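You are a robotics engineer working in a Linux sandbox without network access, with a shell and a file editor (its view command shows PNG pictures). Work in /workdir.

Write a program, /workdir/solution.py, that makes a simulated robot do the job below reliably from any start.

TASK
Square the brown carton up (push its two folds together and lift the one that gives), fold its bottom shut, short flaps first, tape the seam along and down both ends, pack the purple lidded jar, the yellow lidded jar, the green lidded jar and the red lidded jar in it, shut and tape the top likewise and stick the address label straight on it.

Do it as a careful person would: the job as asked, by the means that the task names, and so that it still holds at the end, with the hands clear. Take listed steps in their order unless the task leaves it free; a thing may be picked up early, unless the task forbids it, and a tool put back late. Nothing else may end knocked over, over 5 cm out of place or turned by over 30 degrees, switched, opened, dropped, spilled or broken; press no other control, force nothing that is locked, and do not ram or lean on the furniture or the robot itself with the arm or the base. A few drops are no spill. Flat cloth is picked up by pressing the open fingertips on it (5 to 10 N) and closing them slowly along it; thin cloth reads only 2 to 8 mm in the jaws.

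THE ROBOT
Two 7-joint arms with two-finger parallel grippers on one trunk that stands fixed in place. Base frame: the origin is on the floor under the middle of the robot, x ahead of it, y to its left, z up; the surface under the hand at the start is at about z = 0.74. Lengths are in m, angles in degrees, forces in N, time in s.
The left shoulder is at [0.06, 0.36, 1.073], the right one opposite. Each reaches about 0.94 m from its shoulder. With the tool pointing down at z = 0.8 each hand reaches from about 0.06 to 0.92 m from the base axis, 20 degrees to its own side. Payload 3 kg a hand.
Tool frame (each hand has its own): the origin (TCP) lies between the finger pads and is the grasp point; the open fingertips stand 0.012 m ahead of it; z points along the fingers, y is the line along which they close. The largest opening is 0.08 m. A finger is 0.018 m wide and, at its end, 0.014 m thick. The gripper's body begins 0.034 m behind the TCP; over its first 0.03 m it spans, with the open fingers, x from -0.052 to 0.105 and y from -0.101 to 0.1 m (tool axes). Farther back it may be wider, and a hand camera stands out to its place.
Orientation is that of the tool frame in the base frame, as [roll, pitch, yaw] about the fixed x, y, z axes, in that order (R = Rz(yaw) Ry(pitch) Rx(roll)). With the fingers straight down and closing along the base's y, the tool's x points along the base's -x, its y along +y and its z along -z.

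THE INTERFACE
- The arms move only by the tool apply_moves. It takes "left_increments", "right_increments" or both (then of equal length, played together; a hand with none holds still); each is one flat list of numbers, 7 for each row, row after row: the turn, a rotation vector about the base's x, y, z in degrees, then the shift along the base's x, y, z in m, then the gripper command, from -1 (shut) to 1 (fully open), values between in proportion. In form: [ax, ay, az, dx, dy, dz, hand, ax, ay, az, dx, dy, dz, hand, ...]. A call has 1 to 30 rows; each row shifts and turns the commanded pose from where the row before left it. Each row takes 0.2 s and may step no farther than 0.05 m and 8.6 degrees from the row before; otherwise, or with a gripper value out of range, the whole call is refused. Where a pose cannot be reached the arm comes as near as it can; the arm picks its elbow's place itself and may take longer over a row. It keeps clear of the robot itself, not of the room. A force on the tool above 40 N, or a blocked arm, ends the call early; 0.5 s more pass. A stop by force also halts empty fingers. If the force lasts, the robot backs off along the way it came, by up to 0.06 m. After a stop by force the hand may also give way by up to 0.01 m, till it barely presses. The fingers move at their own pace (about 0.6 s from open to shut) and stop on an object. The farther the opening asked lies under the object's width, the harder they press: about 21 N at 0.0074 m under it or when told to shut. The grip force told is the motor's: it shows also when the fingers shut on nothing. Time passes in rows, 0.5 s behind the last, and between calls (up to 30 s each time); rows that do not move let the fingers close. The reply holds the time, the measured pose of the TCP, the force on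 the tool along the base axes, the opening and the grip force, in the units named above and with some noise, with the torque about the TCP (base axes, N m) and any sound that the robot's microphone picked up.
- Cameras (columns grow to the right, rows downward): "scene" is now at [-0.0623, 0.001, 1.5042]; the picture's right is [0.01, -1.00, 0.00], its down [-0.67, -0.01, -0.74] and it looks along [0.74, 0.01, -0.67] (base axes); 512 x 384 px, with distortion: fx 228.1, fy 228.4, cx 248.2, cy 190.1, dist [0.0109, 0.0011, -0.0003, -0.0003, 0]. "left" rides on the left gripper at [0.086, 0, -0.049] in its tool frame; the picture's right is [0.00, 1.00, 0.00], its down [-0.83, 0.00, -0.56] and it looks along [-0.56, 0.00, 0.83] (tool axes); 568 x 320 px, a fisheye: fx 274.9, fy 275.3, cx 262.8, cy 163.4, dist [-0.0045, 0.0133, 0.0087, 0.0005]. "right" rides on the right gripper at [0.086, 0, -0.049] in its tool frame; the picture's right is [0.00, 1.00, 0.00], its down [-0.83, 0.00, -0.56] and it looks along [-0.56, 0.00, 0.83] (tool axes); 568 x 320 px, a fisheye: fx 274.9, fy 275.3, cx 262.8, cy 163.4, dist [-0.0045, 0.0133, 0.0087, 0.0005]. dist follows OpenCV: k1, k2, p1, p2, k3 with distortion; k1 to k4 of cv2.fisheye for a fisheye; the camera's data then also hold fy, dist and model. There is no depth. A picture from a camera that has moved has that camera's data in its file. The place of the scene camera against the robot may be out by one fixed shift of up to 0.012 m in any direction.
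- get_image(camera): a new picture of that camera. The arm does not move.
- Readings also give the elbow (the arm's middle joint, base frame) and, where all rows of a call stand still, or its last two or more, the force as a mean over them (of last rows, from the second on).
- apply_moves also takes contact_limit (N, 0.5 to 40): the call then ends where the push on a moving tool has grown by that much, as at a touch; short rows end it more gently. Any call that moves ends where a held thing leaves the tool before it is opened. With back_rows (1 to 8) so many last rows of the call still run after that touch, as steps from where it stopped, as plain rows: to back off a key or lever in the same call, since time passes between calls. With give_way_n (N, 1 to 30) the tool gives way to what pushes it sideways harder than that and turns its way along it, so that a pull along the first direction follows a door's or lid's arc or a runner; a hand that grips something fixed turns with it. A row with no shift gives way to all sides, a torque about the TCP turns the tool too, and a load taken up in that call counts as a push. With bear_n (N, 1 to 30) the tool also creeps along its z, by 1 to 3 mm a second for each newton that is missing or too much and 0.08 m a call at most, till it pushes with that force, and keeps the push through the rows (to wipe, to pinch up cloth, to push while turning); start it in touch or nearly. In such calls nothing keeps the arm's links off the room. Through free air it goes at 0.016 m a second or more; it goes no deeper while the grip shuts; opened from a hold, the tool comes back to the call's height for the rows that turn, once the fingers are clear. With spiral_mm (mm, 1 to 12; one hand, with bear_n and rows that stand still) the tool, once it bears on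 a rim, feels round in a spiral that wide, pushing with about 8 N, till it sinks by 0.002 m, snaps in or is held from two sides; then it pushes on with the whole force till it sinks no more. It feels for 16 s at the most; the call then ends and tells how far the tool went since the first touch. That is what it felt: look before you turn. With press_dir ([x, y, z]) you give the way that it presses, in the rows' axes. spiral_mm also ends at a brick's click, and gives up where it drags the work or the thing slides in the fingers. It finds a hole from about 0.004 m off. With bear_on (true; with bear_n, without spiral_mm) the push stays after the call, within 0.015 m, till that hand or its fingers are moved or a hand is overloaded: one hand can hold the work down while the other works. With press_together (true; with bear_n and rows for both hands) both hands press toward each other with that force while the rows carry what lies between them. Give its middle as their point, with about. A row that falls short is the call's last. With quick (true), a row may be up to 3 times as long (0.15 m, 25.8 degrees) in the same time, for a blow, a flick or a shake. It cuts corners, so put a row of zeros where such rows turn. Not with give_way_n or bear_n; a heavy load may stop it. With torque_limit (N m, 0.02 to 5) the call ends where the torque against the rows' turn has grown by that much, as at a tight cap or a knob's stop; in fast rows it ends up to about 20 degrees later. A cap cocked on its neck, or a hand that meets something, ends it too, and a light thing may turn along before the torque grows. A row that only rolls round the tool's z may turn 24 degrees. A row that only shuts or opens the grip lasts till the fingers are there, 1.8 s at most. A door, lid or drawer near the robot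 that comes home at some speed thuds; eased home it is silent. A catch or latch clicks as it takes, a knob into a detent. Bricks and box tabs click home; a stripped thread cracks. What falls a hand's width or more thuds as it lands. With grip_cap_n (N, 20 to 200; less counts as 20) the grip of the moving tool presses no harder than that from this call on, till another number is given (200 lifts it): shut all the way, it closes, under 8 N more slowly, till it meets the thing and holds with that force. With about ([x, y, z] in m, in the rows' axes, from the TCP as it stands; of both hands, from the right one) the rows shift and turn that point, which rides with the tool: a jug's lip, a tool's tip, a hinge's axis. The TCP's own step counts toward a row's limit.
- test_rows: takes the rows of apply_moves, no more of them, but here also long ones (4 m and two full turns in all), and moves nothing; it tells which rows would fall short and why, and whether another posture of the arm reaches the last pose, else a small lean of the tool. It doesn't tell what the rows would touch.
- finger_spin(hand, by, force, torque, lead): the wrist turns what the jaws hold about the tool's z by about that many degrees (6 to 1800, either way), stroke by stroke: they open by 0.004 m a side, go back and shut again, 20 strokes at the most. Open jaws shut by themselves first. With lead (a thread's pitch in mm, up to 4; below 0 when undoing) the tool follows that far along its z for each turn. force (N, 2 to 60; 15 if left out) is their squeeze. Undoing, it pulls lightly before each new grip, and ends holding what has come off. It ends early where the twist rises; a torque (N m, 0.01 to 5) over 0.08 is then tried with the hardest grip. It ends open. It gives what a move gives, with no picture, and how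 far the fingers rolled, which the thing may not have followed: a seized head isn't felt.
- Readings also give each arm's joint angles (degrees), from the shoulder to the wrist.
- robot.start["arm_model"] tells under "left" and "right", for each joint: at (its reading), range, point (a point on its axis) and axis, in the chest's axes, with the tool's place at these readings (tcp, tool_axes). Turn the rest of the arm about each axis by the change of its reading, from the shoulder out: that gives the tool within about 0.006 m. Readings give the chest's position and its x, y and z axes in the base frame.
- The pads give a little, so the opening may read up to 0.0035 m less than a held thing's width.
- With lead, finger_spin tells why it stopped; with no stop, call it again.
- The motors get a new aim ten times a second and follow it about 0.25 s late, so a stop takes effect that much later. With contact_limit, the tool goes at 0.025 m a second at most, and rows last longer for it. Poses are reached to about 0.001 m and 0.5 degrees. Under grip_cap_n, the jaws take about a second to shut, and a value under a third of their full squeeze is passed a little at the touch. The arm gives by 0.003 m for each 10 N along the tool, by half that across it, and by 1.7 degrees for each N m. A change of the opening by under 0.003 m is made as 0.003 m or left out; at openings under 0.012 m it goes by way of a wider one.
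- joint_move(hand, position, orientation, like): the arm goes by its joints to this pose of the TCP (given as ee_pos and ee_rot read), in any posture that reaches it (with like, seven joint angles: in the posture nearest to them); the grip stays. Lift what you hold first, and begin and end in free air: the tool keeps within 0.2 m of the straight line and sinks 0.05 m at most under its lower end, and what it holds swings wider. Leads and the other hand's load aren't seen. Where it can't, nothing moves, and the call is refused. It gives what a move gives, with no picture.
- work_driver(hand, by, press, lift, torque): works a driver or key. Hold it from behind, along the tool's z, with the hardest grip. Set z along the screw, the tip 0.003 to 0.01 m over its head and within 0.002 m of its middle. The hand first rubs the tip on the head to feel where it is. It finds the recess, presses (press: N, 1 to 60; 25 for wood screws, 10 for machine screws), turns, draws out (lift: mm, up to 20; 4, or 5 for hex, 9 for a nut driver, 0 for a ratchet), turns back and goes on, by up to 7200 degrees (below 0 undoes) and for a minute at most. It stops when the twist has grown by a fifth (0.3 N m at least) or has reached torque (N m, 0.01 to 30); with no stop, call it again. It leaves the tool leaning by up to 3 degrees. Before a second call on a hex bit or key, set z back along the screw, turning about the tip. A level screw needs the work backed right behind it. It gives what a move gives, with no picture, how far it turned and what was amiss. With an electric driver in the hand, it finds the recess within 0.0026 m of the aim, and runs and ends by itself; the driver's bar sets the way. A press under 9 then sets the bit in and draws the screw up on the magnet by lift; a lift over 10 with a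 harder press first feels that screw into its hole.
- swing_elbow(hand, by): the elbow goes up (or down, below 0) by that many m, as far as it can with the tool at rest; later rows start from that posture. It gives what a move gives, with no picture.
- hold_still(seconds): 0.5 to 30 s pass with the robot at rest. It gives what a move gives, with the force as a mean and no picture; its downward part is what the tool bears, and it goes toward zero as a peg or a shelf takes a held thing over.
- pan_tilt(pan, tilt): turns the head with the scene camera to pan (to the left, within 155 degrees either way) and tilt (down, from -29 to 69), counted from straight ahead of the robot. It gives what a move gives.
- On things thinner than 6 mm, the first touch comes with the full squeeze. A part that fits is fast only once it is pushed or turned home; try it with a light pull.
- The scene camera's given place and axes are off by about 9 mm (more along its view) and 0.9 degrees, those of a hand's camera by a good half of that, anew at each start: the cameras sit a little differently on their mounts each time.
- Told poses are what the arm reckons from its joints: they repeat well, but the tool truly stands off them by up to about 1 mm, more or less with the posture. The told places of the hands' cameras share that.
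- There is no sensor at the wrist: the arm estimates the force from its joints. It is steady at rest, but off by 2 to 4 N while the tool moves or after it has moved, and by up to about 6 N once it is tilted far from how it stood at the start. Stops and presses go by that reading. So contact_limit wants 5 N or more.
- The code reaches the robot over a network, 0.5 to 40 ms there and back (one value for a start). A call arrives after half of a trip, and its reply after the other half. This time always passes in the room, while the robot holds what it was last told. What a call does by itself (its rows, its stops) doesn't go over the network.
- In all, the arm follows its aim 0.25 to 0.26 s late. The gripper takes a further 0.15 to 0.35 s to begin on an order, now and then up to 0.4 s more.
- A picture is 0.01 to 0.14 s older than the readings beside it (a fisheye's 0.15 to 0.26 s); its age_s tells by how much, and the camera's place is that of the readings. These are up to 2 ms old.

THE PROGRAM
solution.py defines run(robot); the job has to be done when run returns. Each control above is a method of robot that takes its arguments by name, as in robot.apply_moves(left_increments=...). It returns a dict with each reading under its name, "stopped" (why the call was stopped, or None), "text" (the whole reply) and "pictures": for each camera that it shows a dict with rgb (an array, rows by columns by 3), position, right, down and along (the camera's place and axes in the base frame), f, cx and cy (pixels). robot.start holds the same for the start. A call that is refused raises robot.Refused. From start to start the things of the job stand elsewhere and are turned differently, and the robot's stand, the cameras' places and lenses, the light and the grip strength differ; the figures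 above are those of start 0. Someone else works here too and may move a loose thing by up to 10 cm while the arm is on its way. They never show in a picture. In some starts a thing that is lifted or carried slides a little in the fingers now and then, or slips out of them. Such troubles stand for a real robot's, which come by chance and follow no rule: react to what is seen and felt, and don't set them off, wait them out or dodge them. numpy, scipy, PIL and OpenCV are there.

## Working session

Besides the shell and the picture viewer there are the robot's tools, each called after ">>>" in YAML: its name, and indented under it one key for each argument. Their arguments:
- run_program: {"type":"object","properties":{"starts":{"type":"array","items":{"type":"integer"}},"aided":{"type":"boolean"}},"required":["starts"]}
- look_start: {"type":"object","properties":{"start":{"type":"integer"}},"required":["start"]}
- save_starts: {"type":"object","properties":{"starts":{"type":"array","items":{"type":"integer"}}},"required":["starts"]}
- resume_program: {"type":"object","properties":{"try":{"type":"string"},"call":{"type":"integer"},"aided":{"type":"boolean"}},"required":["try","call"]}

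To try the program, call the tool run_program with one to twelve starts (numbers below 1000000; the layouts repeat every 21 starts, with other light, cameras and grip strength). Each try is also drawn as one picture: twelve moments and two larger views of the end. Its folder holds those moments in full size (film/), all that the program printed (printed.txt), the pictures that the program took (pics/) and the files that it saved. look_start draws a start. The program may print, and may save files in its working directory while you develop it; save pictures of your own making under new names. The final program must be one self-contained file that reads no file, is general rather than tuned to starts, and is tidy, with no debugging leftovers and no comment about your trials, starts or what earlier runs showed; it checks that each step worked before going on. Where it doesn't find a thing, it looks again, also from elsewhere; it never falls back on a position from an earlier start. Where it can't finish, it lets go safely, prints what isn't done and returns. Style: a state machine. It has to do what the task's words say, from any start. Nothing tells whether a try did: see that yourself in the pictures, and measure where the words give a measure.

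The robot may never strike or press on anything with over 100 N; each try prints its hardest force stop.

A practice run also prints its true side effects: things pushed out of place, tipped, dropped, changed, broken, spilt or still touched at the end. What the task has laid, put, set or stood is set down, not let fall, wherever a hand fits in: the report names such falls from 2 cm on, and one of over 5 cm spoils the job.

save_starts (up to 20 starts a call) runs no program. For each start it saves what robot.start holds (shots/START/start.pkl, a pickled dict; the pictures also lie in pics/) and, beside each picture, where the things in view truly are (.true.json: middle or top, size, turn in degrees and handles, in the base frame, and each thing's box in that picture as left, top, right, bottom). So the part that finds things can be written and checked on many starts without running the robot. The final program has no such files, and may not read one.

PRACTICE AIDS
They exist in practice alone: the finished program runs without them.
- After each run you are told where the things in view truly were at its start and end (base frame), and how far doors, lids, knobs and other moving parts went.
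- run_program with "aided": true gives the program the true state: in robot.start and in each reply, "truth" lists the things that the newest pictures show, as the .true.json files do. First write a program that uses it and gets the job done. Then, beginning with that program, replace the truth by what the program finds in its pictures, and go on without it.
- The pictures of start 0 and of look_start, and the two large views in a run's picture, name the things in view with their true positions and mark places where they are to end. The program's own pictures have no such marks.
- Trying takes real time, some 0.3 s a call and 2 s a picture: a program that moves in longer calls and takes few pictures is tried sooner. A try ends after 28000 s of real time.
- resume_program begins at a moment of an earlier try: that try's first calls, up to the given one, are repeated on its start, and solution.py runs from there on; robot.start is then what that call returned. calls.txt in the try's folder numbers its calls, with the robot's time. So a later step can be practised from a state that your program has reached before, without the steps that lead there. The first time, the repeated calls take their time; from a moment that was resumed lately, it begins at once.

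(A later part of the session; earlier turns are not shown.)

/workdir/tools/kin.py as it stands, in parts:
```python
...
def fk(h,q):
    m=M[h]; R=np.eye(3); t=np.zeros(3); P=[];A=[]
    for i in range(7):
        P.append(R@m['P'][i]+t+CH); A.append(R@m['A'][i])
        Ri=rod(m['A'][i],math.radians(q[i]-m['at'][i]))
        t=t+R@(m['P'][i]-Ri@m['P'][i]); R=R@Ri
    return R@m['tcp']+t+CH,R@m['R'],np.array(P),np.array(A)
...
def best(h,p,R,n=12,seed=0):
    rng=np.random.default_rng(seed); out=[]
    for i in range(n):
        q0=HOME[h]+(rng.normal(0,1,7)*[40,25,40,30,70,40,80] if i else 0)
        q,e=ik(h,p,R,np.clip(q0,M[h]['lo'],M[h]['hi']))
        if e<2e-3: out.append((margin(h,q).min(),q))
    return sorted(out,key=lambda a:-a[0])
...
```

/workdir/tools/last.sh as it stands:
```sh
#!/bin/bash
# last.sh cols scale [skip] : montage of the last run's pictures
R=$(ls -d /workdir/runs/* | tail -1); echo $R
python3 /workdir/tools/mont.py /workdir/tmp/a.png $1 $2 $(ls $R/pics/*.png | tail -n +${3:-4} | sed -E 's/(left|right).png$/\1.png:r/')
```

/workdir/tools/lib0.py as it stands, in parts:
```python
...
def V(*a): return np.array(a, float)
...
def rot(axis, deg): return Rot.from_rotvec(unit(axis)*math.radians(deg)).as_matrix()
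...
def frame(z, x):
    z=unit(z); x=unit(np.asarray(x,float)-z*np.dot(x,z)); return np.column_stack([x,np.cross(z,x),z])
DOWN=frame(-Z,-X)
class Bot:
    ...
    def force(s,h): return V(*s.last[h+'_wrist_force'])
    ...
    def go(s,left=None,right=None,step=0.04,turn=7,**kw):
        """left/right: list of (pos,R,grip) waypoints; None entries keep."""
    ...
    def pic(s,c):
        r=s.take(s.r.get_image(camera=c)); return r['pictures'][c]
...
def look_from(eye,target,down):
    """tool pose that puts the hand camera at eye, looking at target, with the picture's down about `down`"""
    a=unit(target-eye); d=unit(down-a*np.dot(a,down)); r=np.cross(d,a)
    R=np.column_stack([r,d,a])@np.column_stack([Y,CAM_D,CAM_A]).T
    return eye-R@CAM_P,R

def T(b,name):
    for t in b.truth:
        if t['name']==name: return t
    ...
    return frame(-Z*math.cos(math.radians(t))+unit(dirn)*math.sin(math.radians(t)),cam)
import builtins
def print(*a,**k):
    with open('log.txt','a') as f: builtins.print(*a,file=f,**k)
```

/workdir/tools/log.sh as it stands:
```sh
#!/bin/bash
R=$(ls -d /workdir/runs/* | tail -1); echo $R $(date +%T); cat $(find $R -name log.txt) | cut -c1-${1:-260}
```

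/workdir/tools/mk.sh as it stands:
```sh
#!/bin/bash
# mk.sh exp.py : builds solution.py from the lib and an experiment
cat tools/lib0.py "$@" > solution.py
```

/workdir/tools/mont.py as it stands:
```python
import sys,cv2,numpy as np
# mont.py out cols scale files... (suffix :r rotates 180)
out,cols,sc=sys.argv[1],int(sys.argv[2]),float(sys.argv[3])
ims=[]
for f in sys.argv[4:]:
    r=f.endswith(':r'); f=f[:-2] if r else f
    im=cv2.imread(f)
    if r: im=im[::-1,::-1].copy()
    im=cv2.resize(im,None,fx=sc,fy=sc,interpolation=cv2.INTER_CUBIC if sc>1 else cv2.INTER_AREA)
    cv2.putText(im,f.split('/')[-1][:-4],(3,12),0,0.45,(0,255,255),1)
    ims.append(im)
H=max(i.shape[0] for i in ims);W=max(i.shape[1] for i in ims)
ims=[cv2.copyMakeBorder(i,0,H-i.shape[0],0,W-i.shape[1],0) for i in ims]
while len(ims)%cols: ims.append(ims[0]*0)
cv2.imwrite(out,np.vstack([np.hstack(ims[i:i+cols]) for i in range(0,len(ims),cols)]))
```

```bash
cd /workdir
cat > tmp/k.py <<'E'
import sys; sys.path.insert(0,'tools')
from kin import *
np.set_printoptions(precision=0,suppress=True,linewidth=200)
def sh(n,h,p,R):
    o=best(h,V(*p),R,n=14); seen=[]
    print(n,h,p)
    for m,q in o:
        if any(np.abs(q-s).max()<50 for s in seen): continue
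        seen.append(q); P=fk(h,q)[2]; print('    ',round(m),q,'elb',np.round(P[3]*100),'wr',np.round(P[4]*100))
        if len(seen)>2: break
for yaw in (0,-35):
  for cam in (Y,-Y): sh(f'pinch {yaw} {cam}','left',(0.53,0,0.742),rot(Z,yaw)@frame(X,cam))
sh('gun start','right',(0.80,0,1.06),frame(Y,Z))
sh('gun end','right',(0.40,0,0.98),frame(Y,Z-X))
for cam in (Z,-Z,X,-X):
    sh(f'sq {cam}','left',(0.66,0.08,0.86),frame(-Y,cam)); sh(f'sq {cam}','right',(0.66,-0.08,0.86),frame(Y,cam))
E
time python3 tmp/k.py
```

```text
real	0m3.747s
user	0m3.746s
sys	0m0.088s
```

```bash
cd /workdir; python3 - <<'E'
s=open('tools/lib0.py').read()
i=s.index('import builtins'); open('tools/logp.py','w').write(s[i:]); open('tools/lib0.py','w').write(s[:i])
E
sed -i 's#cat tools/lib0.py#cat tools/lib0.py tools/logp.py#' tools/mk.sh; cat log.txt; rm log.txt
```

```text
pinch 0 [0. 1. 0.] left (0.53, 0, 0.742)
     36 [  52.   53.    1.  119. -127.   86.   83.] elb [ 24.  12. 120.] wr [32.  1. 83.]
     22 [103.  75. -47. 115. -97.  45.  97.] elb [  5.   4. 110.] wr [32. -1. 83.]
     19 [-72. -80. 128. 115. -92.  39.  98.] elb [  2.   4. 108.] wr [32. -1. 83.]
pinch 0 [-0. -1. -0.] left (0.53, 0, 0.742)
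     44 [  69.   55.  -15.  118. -118.   75.  -91.] elb [ 19.   8. 119.] wr [32.  0. 83.]
     2 [ -22.   97.   53.  123.  161.  108. -153.] elb [37. 41. 98.] wr [32.  8. 78.]
pinch -35 [0. 1. 0.] left (0.53, 0, 0.742)
     18 [-28.  81.  47. 125. 144.  71.  43.] elb [ 37.  46. 107.] wr [40. 17. 80.]
     3 [  69.   55.  -23.  128. -161.   84.  108.] elb [ 20.   9. 119.] wr [34. 10. 83.]
pinch -35 [-0. -1. -0.] left (0.53, 0, 0.742)
     21 [  99.   74.  -44.  125. -143.   70.  -50.] elb [  7.   3. 110.] wr [33.  7. 81.]
     18 [ -26.   79.   46.  126.  146.   73. -136.] elb [ 37.  45. 108.] wr [40. 17. 80.]
     16 [ -74.  -83.  131.  124. -139.   64.  -43.] elb [  3.   4. 106.] wr [32.  7. 80.]
gun start right (0.8, 0, 1.06)
     47 [10. 52.  6. 65. 92. 76. 62.] elb [ 35. -30. 120.] wr [ 72. -21. 110.]
gun end right (0.4, 0, 0.98)
     24 [-25.   9.  52. 150. 112.  74. -26.] elb [ 18. -34. 138.] wr [ 37. -21. 106.]
     23 [ 40.   6. -13. 151. 115.  81. -23.] elb [ 16. -30. 138.] wr [ 37. -21. 106.]
     2 [ 118.  -97. -102.  157.    6.   -6.   25.] elb [ 28. -60. 102.] wr [ 32. -21. 101.]
sq [0. 0. 1.] left (0.66, 0.08, 0.86)
     51 [  8.  48.  -1. 101.  97.  87.  31.] elb [ 35.  32. 122.] wr [61. 29. 94.]
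sq [0. 0. 1.] right (0.66, -0.08, 0.86)
     51 [  8.  48.  -0. 101.  97.  86.  31.] elb [ 35. -32. 122.] wr [ 61. -29.  94.]
sq [-0. -0. -1.] left (0.66, 0.08, 0.86)
     50 [   0.   49.    9.  101.   92.   81. -149.] elb [ 35.  35. 122.] wr [62. 29. 94.]
     18 [ 135.  -81. -116.  104.   38.   42. -133.] elb [ 34.  53. 109.] wr [60. 29. 92.]
sq [-0. -0. -1.] right (0.66, -0.08, 0.86)
     50 [  -1.   49.   10.  101.   91.   81. -149.] elb [ 35. -35. 122.] wr [ 62. -29.  94.]
sq [1. 0. 0.] left (0.66, 0.08, 0.86)
     0 [ 128.  -99. -107.  107.    5.   35. -203.] elb [ 31.  56. 100.] wr [58. 29. 90.]
sq [1. 0. 0.] right (0.66, -0.08, 0.86)
     0 [ 128.  -99. -107.  107.    5.   35. -203.] elb [ 31. -56. 100.] wr [ 58. -29.  90.]
sq [-1. -0. -0.] left (0.66, 0.08, 0.86)
     51 [  8.  48.  -0. 101.  96.  86. -59.] elb [ 35.  32. 122.] wr [61. 29. 94.]
     19 [ 136.  -80. -116.  104.   40.   42.  -44.] elb [ 34.  53. 109.] wr [60. 29. 92.]
sq [-1. -0. -0.] right (0.66, -0.08, 0.86)
     51 [  6.  48.   1. 101.  96.  85. -59.] elb [ 35. -33. 122.] wr [ 61. -29.  94.]
     19 [ 136.  -80. -116.  104.   40.   42.  -44.] elb [ 34. -53. 109.] wr [ 60. -29.  92.]
```

```bash
cd /workdir
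cat > exp/e5.py <<'E'
def fq(b,tag=''):
    l=b.last; print(f"   {tag} r {l['right_ee_pos']} {l['right_ee_rot']} F{l['right_wrist_force']} T{l['right_wrist_torque']} g{l['right_finger_gap']} {[x for x in l['text'].split(chr(10)) if 'ound' in x or 'hear' in x]}")
def run(robot):
    b=Bot(robot)
    b.go(right=(V(0.6,-0.42,1.0),DOWN),left=(V(0.5,0.45,1.05),DOWN))
    b.pic('right'); g=T(b,'red tape gun')
    G=rot(Z,g['yaw']); p=V(*g['centre'])+G@V(-0.048,-0.017,-0.003); R=G@DOWN
    b.go(right=[(p+V(0,0,0.08),R,0.2)]); b.go(right=(p,R),step=0.015)
    b.go(right=[(None,None,-1)]*4); fq(b,'grasp')
    b.go(right=(p+V(0,0,0.25),R),step=0.02); b.pic('right'); print(T(b,'red tape gun')); fq(b,'up')
    ROL=V(-0.189,-0.033,0)
    def gp(roller,a):
        R=frame(Y,Z*math.cos(math.radians(a))+X*math.sin(math.radians(a))); return roller-R@ROL,R
    y=0.18
    b.go(right=(V(0.6,-0.2,1.1),gp(Z,-30)[1]))
    b.go(right=gp(V(0.69,y,0.80),-30),left=look_from(V(0.60,y+0.2,0.83),V(0.66,y,0.78),Z)); 
    def see(tag):
        b.pic('left'); print(tag,[t for t in b.truth if 'tape' in t['name']])
    see('air'); fq(b)
    b.go(right=gp(V(0.69,y,0.762),-30),step=0.01); fq(b)
    f0=b.force('right')[2]
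    for z in np.arange(0.758,0.73,-0.003):
        b.go(right=gp(V(0.69,y,z),-30),step=0.002); fq(b,z)
        if b.force('right')[2]-f0>4: break
    see('pressed')
    for x in (0.68,0.665,0.64,0.61):
        b.go(right=gp(V(x,y,z),-30),step=0.005); fq(b,x)
    see('dragged')
    for a in (0,20,35):
        b.go(right=[gp(V(x,y,z),aa) for aa in np.linspace(a-(30 if a==0 else 15),a,6)],step=0.02); fq(b,a); see(a)
    for dz,a in ((0.01,35),(0.02,45),(0.03,55),(0.05,60)):
        b.go(right=gp(V(x-dz/2,y,z+dz),a),step=0.01); fq(b,dz); see(dz)
    b.pic('scene')
E
tools/mk.sh exp/e5.py
```

```text
(no output)
```

>>> run_program:
  starts: [19]
  aided: true

```text
start 19: the program ran to its end; ended at 39 s after 36 calls; force stops 0; side effects: tape gun is still touched; picture: runs/011_start19/film.png
truly, at the start (base frame, m): brown carton middle [0.75, 0.02, 0.742], turned -90.0 degrees; purple lidded jar middle [0.762, 0.29, 0.782], turned -98.0 degrees; brown carton inside top [0.705, 0.02, 0.813], turned -90.0 degrees; yellow lidded jar middle [0.762, 0.2, 0.782], turned -80.0 degrees; green lidded jar middle [0.848, 0.29, 0.782], turned -85.0 degrees; red lidded jar middle [0.848, 0.2, 0.782], turned -102.0 degrees; address label middle [0.859, -0.31, 0.815], turned -90.0 degrees; brown carton back bottom flap middle [0.664, -0.12, 0.751], turned to 0.0 degrees (shut 90.0, open 0.0); brown carton back wall middle [0.75, -0.12, 0.751], turned to 178.0 degrees (shut 90.0, open 0.0); brown carton front bottom flap middle [0.664, 0.02, 0.742], turned to 0.0 degrees (shut 90.0, open 0.0); brown carton left bottom flap middle [0.668, 0.045, 0.748], turned to 0.0 degrees (shut 90.0, open 0.0); parcel board middle [0.805, 0.245, 0.745], turned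 -90.0 degrees
truly, at the end (base frame, m): purple lidded jar middle [0.762, 0.29, 0.782], turned -98.0 degrees; brown carton inside top [0.705, 0.02, 0.813], turned -90.0 degrees; yellow lidded jar middle [0.788, 0.2, 0.782], turned -81.0 degrees; green lidded jar middle [0.848, 0.29, 0.782], turned -85.0 degrees; red lidded jar middle [0.848, 0.2, 0.782], turned -102.0 degrees; address label middle [0.859, -0.31, 0.815], turned -90.0 degrees; red tape gun middle [0.732, 0.178, 0.833], turned -180.0 degrees; parcel board middle [0.805, 0.245, 0.745], turned -90.0 degrees; brown carton left wall middle [0.75, 0.045, 0.748], turned to 2.0 degrees (shut 90.0, open 0.0); brown carton left top flap middle [0.832, 0.045, 0.748], turned to 0.0 degrees (shut 90.0, open 0.0); brown carton left bottom flap middle [0.668, 0.045, 0.748], turned to 0.0 degrees (shut 90.0, open 0.0); brown carton front bottom flap middle [0.664, 0.02, 0.742], turned to 0.0 degrees (shut 90.0, open 0.0); brown carton back wall middle [0.75, -0.12, 0.751], turned to 178.0 degrees (shut 90.0, open 0.0); brown carton back top flap middle [0.836, -0.12, 0.751], turned to 0.0 degrees (shut 90.0, open 0.0); brown carton back bottom flap middle [0.664, -0.12, 0.751], turned to 0.0 degrees (shut 90.0, open 0.0); parcel leaflet middle [1.05, -0.05, 0.873], turned -90.0 degrees
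truly, parts that move: brown carton back bottom flap turns from 90 (shut) to 0 (open) degrees: 0 at the start, 0 to 0 on the way, 0 at the end; brown carton back wall turns from 90 (shut) to 0 (open) degrees: 178 at the start, 178 to 178 on the way, 178 at the end; brown carton front bottom flap turns from 90 (shut) to 0 (open) degrees: 0 at the start, 0 to 0 on the way, 0 at the end; brown carton left bottom flap turns from 90 (shut) to 0 (open) degrees: 0 at the start, 0 to 0 on the way, 0 at the end; brown carton right bottom flap turns from 90 (shut) to 0 (open) degrees: -0 at the start, -0 to -0 on the way, -0 at the end; brown carton right wall turns from 90 (shut) to 0 (open) degrees: 2 at the start, 2 to 2 on the way, 2 at the end; brown carton right top flap turns from 90 (shut) to 0 (open) degrees: -0 at the start, -0 to -0 on the way, -0 at the end; brown carton back top flap turns from 90 (shut) to 0 (open) degrees: 0 at the start, 0 to 0 on the way, 0 at the end
```

```bash
cd /workdir; tools/log.sh 330; tools/last.sh 4 0.8 5
```

```text
/workdir/runs/011_start19 20:52:43
   grasp r [0.7004, -0.4503, 0.7665] [-180.0, 0.0, -169.8] F[-1.8, 0.8, -1.3] T[0.02, -0.33, -0.08] g0.0221 []
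{'name': 'red tape gun', 'centre': [0.744, -0.425, 1.018], 'size': [0.307, 0.125, 0.058], 'yaw': 10.0, 'tilt': 1, 'foot_top_z': [0.987, 1.048], 'handles': [[0.655, -0.458, 1.019]]}
   up r [0.6999, -0.4502, 1.0158] [-180.0, -0.6, -169.8] F[-0.4, 0.1, -5.6] T[-0.04, 0.27, -0.11] g0.0221 []
air [{'name': 'red tape gun', 'centre': [0.663, 0.178, 0.949], 'size': [0.307, 0.125, 0.058], 'yaw': 0.0, 'tilt': 90, 'foot_top_z': [0.784, 1.113], 'handles': [[0.601, 0.177, 1.021]]}]
    r [0.624, 0.1791, 0.9806] [89.9, -59.9, -179.9] F[-2.0, -2.7, -10.2] T[0.79, 0.14, -0.09] g0.0221 []
    r [0.6237, 0.1803, 0.9426] [89.9, -59.9, -179.9] F[-1.7, -3.5, -9.3] T[0.82, 0.28, -0.09] g0.0221 []
   0.758 r [0.6239, 0.1802, 0.9389] [89.9, -59.9, -179.9] F[-2.2, -3.0, -8.9] T[0.76, 0.29, -0.01] g0.0221 []
   0.755 r [0.6239, 0.1804, 0.9358] [89.9, -59.9, -179.9] F[-2.3, -3.1, -9.6] T[0.86, 0.37, 0.06] g0.0221 []
   0.752 r [0.6237, 0.1803, 0.9329] [89.9, -59.9, -179.9] F[-3.5, -3.3, -9.4] T[0.85, 0.36, -0.14] g0.0221 []
   0.749 r [0.6239, 0.1806, 0.9312] [90.0, -59.5, -179.9] F[-4.4, -2.8, -5.3] T[0.84, 0.1, -0.18] g0.0221 []
pressed [{'name': 'red tape gun', 'centre': [0.663, 0.179, 0.899], 'size': [0.307, 0.125, 0.058], 'yaw': 0.0, 'tilt': 90, 'foot_top_z': [0.736, 1.063], 'handles': [[0.601, 0.179, 0.971]]}]
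   0.68 r [0.6133, 0.1804, 0.931] [90.1, -59.3, 179.9] F[-0.9, -2.9, -5.0] T[1.0, -0.14, -0.18] g0.0219 []
   0.665 r [0.5985, 0.1797, 0.9313] [90.2, -59.4, 179.8] F[-0.9, -2.1, -4.8] T[1.04, 0.0, -0.16] g0.0221 []
   0.64 r [0.5742, 0.1801, 0.9308] [90.2, -59.2, 179.8] F[-0.7, -2.3, -3.5] T[1.07, -0.32, -0.03] g0.0221 []
   0.61 r [0.5432, 0.1801, 0.9315] [90.2, -59.4, 179.8] F[-1.0, -1.8, -4.3] T[0.84, -0.22, -0.15] g0.0221 []
dragged [{'name': 'red tape gun', 'centre': [0.583, 0.178, 0.899], 'size': [0.307, 0.125, 0.058], 'yaw': 0.0, 'tilt': 90, 'foot_top_z': [0.736, 1.063], 'handles': [[0.52, 0.178, 0.971]]}]
   0 r [0.6423, 0.18, 0.9404] [-105.8, -89.5, 16.0] F[-2.7, -4.1, -0.6] T[0.67, 0.6, -0.06] g0.0221 []
0 [{'name': 'red tape gun', 'centre': [0.659, 0.178, 0.893], 'size': [0.307, 0.125, 0.058], 'yaw': -178.0, 'tilt': 90, 'foot_top_z': [0.739, 1.047], 'handles': [[0.643, 0.178, 0.987]]}]
   20 r [0.7044, 0.18, 0.9168] [-90.5, -69.5, 0.6] F[-3.5, -4.0, -5.5] T[0.81, 0.61, -0.19] g0.0221 []
20 [{'name': 'red tape gun', 'centre': [0.704, 0.178, 0.867], 'size': [0.307, 0.125, 0.058], 'yaw': -180.0, 'tilt': 90, 'foot_top_z': [0.701, 1.032], 'handles': [[0.721, 0.178, 0.96]]}]
   35 r [0.7449, 0.1799, 0.8863] [-90.0, -54.6, 0.2] F[-4.5, -3.1, -5.8] T[0.66, 0.36, -0.21] g0.0221 []
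35 [{'name': 'red tape gun', 'centre': [0.731, 0.178, 0.838], 'size': [0.307, 0.125, 0.058], 'yaw': -180.0, 'tilt': 90, 'foot_top_z': [0.677, 0.999], 'handles': [[0.772, 0.178, 0.924]]}]
   0.01 r [0.7396, 0.1797, 0.8955] [-90.1, -55.2, 0.3] F[-2.0, -2.2, -9.5] T[0.91, -0.08, -0.27] g0.0221 []
0.01 [{'name': 'red tape gun', 'centre': [0.727, 0.178, 0.847], 'size': [0.307, 0.125, 0.058], 'yaw': -180.0, 'tilt': 90, 'foot_top_z': [0.685, 1.009], 'handles': [[0.766, 0.178, 0.934]]}]
   0.02 r [0.756, 0.1801, 0.8817] [-90.0, -45.0, 0.1] F[-2.0, -4.0, -6.4] T[0.55, 0.14, 0.14] g0.0221 []
0.02 [{'name': 'red tape gun', 'centre': [0.735, 0.178, 0.836], 'size': [0.307, 0.125, 0.058], 'yaw': -180.0, 'tilt': 90, 'foot_top_z': [0.684, 0.989], 'handles': [[0.789, 0.178, 0.915]]}]
off right 0.0237 ['right hand out of reach, approached as far as the arm can: row 1 (row 1: the arm is stretched; short by 0.006 m and 2.0 degrees)']
   0.03 r [0.7577, 0.1794, 0.8813] [-90.1, -44.2, 0.0] F[1.3, -4.6, -2.8] T[0.63, -0.16, 0.14] g0.0221 []
0.03 [{'name': 'red tape gun', 'centre': [0.736, 0.177, 0.836], 'size': [0.307, 0.125, 0.058], 'yaw': 180.0, 'tilt': 90, 'foot_top_z': [0.684, 0.988], 'handles': [[0.791, 0.177, 0.914]]}]
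off right 0.0153 ['right hand out of reach, approached as far as the arm can: row 1 (row 1: the arm is stretched; short by 0.004 m and 2.0 degrees)']
   0.05 r [0.7562, 0.1801, 0.8773] [-90.0, -41.3, 0.1] F[-0.2, -3.1, -3.6] T[0.91, -0.12, -0.04] g0.0221 []
0.05 [{'name': 'red tape gun', 'centre': [0.732, 0.178, 0.833], 'size': [0.307, 0.125, 0.058], 'yaw': -180.0, 'tilt': 90, 'foot_top_z': [0.685, 0.982], 'handles': [[0.791, 0.178, 0.908]]}]
/workdir/runs/011_start19
```

View /workdir/tmp/a.png

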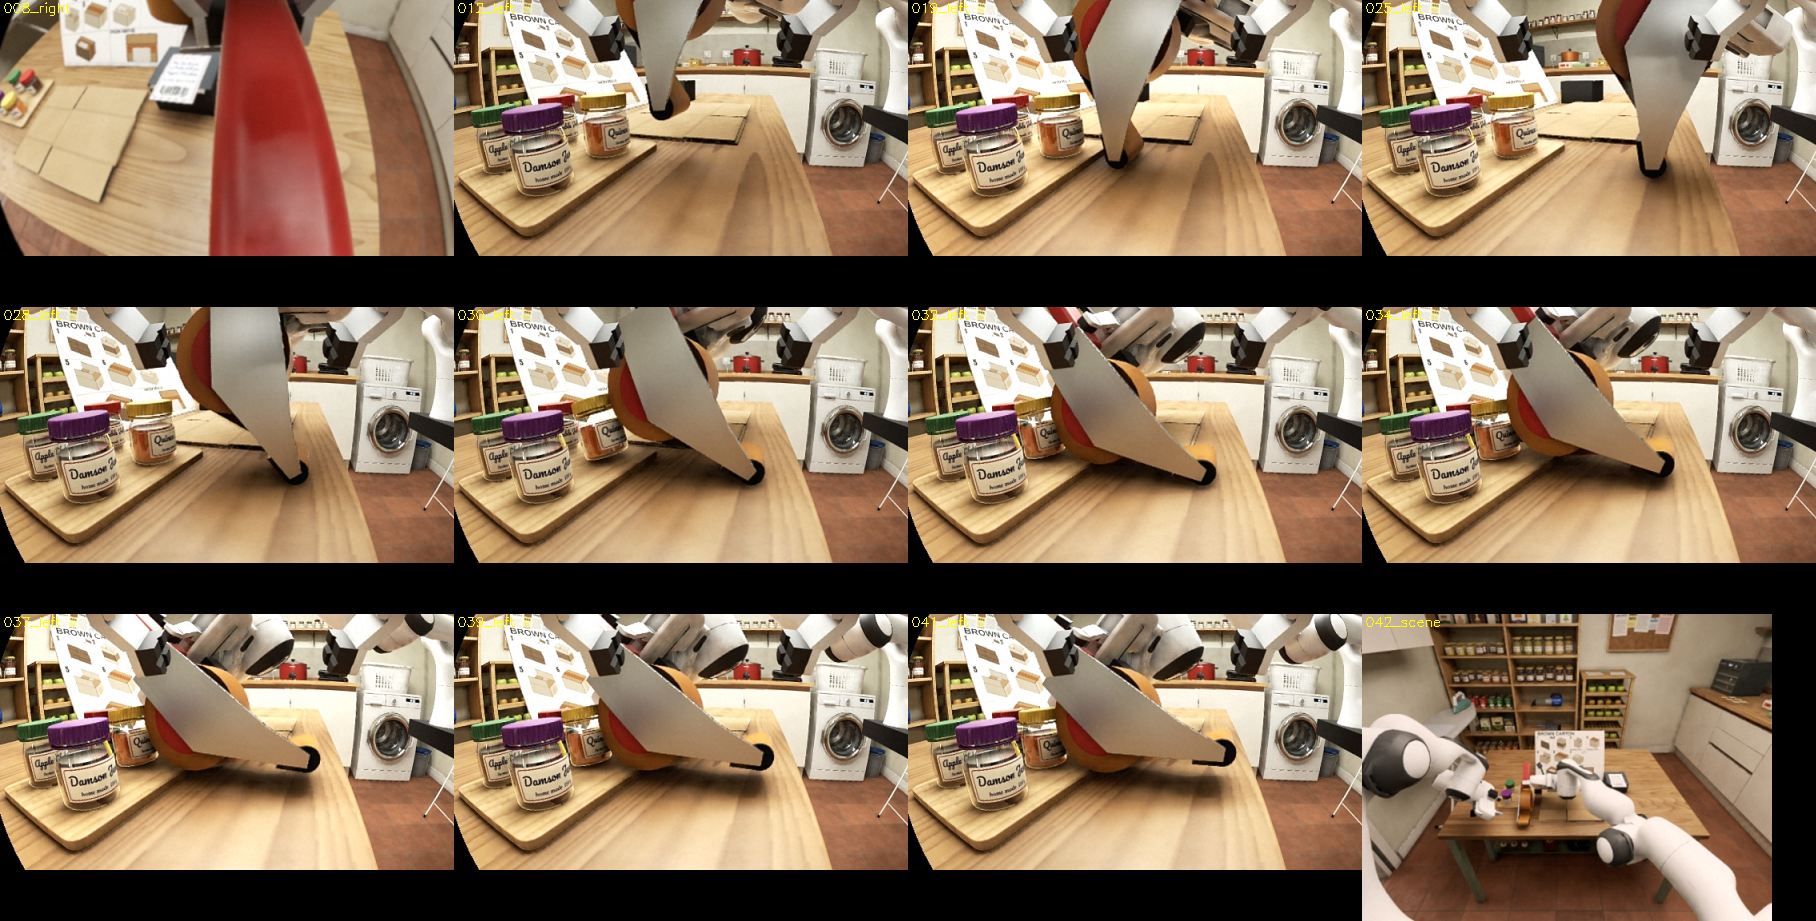

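```bash
cd /workdir && ls . tools exp runs && cat tools/lib0.py
```

```text
.:
exp
pics
runs
shots
solution.py
start0
tmp
tools

exp:
e1.py
e2.py
e3.py
e4.py
e5.py

runs:
002_start1
004_start19
005_start19
006_start20
007_start19
008_start19
009_start19
010_start19
011_start19

tools:
kin.py
last.sh
lib0.py
log.sh
logp.py
mk.sh
mont.py
starts.py
import math, json
import numpy as np, cv2
from scipy.spatial.transform import Rotation as Rot

def V(*a): return np.array(a, float)
def unit(v): v=np.asarray(v,float); return v/np.linalg.norm(v)
def rot(axis, deg): return Rot.from_rotvec(unit(axis)*math.radians(deg)).as_matrix()
X,Y,Z=np.eye(3)
def frame(z, x):
    z=unit(z); x=unit(np.asarray(x,float)-z*np.dot(x,z)); return np.column_stack([x,np.cross(z,x),z])
DOWN=frame(-Z,-X)

class Bot:
    def __init__(s, robot):
        s.r=robot; s.last=robot.start; s.truth=robot.start.get('truth')
        s.grip={h:min(1,max(-1,robot.start[h+'_finger_gap']/0.04-1)) for h in('left','right')}
        for h in s.grip:
            if robot.start[h+'_gripper_force']>5: s.grip[h]=-1
        s.cmd={}
        s.sync()
    def sync(s,hands=('left','right')):
        for h in hands: s.cmd[h]=s.pose(h)
    def pose(s,h): return V(*s.last[h+'_ee_pos']), Rot.from_euler('xyz',s.last[h+'_ee_rot'],degrees=True).as_matrix()
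    def force(s,h): return V(*s.last[h+'_wrist_force'])
    def take(s,r):
        s.last={**s.last,**r}
        if r.get('truth'): s.truth=r['truth']
        return r
    def go(s,left=None,right=None,step=0.04,turn=7,**kw):
        """left/right: list of (pos,R,grip) waypoints; None entries keep."""
        ways={h:w for h,w in(('left',left),('right',right)) if w}
        ways={h:([w] if isinstance(w,tuple) else w) for h,w in ways.items()}
        n=max(len(w) for w in ways.values())
        rows={h:[] for h in ways}; cur={h:(*s.cmd[h],s.grip[h]) for h in ways}
        for i in range(n):
            seg={}; k=1
            for h,w in ways.items():
                t=w[i] if i<len(w) else (None,None,None)
                t=tuple(t)+(None,)*(3-len(t))
                t=tuple(c if a is None else a for a,c in zip(t,cur[h]))
                d=t[0]-cur[h][0]; rv=Rot.from_matrix(t[1]@cur[h][1].T).as_rotvec(degrees=True)
                k=max(k,math.ceil(np.linalg.norm(d)/step-1e-6),math.ceil(np.linalg.norm(rv)/turn-1e-6)); seg[h]=(d,rv,t)
            for h,(d,rv,t) in seg.items():
                rows[h]+=[[*(rv/k),*(d/k),t[2]]]*k; cur[h]=t
        N=len(next(iter(rows.values())))
        for a in range(0,N,30):
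            r=s.take(s.r.apply_moves(**{h+'_increments':[float(x) for row in rows[h][a:a+30] for x in row] for h in rows},**kw))
            if r['stopped']:
                print('STOP',r['stopped']); s.sync(ways)
                for h in ways: s.grip[h]=cur[h][2]
                return r
        for h in ways:
            s.cmd[h]=cur[h][:2]; s.grip[h]=cur[h][2]
            e=np.linalg.norm(s.pose(h)[0]-s.cmd[h][0])
            short=[l for l in r['text'].split('\n') if l.startswith(h) and 'reach' in l]
            if short or e>0.02: print('off',h,round(e,4),short)
            if short: s.sync([h])
        return r
    def pic(s,c):
        r=s.take(s.r.get_image(camera=c)); return r['pictures'][c]
    def show(s,tag=''):
        l=s.last
        print(tag,'t',l['time'],*[f"\n   {h}: {l[h+'_ee_pos']} {l[h+'_ee_rot']} F{l[h+'_wrist_force']} gap {l[h+'_finger_gap']} gf {l[h+'_gripper_force']} q{l[h+'_joint angles']}" for h in('left','right')])

CAM_P=V(0.086,0,-0.049); CAM_A=unit([-0.5623,0,0.8269]); CAM_D=unit([-0.8269,0,-0.5623])
def look_from(eye,target,down):
    """tool pose that puts the hand camera at eye, looking at target, with the picture's down about `down`"""
    a=unit(target-eye); d=unit(down-a*np.dot(a,down)); r=np.cross(d,a)
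    R=np.column_stack([r,d,a])@np.column_stack([Y,CAM_D,CAM_A]).T
    return eye-R@CAM_P,R

def T(b,name):
    for t in b.truth:
        if t['name']==name: return t
class Cam:
    def __init__(s,d):
        s.p=V(*d['position']); s.R=np.column_stack([d['right'],d['down'],d['along']])
        u,_,vt=np.linalg.svd(s.R); s.R=u@vt
        s.K=np.array([[d['f'],0,d['cx']],[0,d.get('fy',d['f']),d['cy']],[0,0,1]]); s.D=V(*d['dist']); s.fish=d['model']=='fisheye'
        s.rgb=d.get('rgb')
    def px(s,P):
        P=np.asarray(P,float); q=(P.reshape(-1,3)-s.p)@s.R
        if s.fish:
            r=np.hypot(q[:,0],q[:,1]); t=np.arctan2(r,q[:,2]); t2=t*t
            k=t*(1+t2*(s.D[0]+t2*(s.D[1]+t2*(s.D[2]+t2*s.D[3]))))/np.maximum(r,1e-9)
            x,y=q[:,0]*k,q[:,1]*k
        else:
            z=np.maximum(q[:,2],1e-3); a,b=q[:,0]/z,q[:,1]/z; r2=a*a+b*b; k=1+r2*(s.D[0]+r2*s.D[1])
            x=a*k+2*s.D[2]*a*b+s.D[3]*(r2+2*a*a); y=b*k+s.D[2]*(r2+2*b*b)+2*s.D[3]*a*b
        return np.stack([s.K[0,0]*x+s.K[0,2],s.K[1,1]*y+s.K[1,2]],-1).reshape(P.shape[:-1]+(2,))
    def ray(s,uv):
        uv=np.asarray(uv,float); a=uv.reshape(-1,1,2)
        n=(cv2.fisheye.undistortPoints(a,s.K,s.D) if s.fish else cv2.undistortPoints(a,s.K,s.D)).reshape(-1,2)
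        d=np.c_[n,np.ones(len(n))]@s.R.T
        return (d/np.linalg.norm(d,axis=1,keepdims=True)).reshape(uv.shape[:-1]+(3,))
    def on(s,uv,z):
        d=s.ray(uv); return s.p+d*((z-s.p[2])/d[...,2:3])
    def flat(s,o,ex,ey,w,h,res=0.001):
        """picture of the plane through o (its middle); ex to the right, ey downward"""
        u=(np.arange(round(w/res))+0.5)*res-w/2; v=(np.arange(round(h/res))+0.5)*res-h/2
        m=s.px(o+u[None,:,None]*ex+v[:,None,None]*ey).astype(np.float32)
        return cv2.remap(s.rgb,m[...,0],m[...,1],cv2.INTER_CUBIC)
def load(path):
    d=json.load(open(path[:-4]+'.json')); d['rgb']=cv2.imread(path)[...,::-1].copy(); return Cam(d)

SEEN={}
def tr(b,*cams,tag=''):
    """take pictures and print the carton's true state"""
    D={}
    for c in cams or ('scene',):
        b.pic(c)
        for t in b.truth: D[t['name']]=t
    SEEN.update(D)
    c=D.get('brown carton',{})
    s=f"[{tag}] t={b.last['time']} c={c.get('centre')} yaw={c.get('yaw')} tilt={c.get('tilt')} "
    s+=' '.join(''.join(w[0] for w in n.split()[2:]).replace('bw','BW')+('(back)' if 'back' in n else '')[:0]+'='+str(t['now']) for n,t in sorted(D.items()) if 'now' in t and 'carton' in n)
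    for n,t in D.items():
        if 'tape' in n and 'gun' not in n: s+=f'\n     {t}'
    print(s); return D
def ff(b,tag=''):
    print(f"   {tag} "+' | '.join(f"{h[0]} {b.last[h+'_ee_pos']} F{b.last[h+'_wrist_force']} g{b.last[h+'_finger_gap']}" for h in('left','right')))
def tilt(dirn,t,cam):
    """tool leaning t degrees from straight down toward horizontal direction dirn; camera side cam"""
    return frame(-Z*math.cos(math.radians(t))+unit(dirn)*math.sin(math.radians(t)),cam)
```

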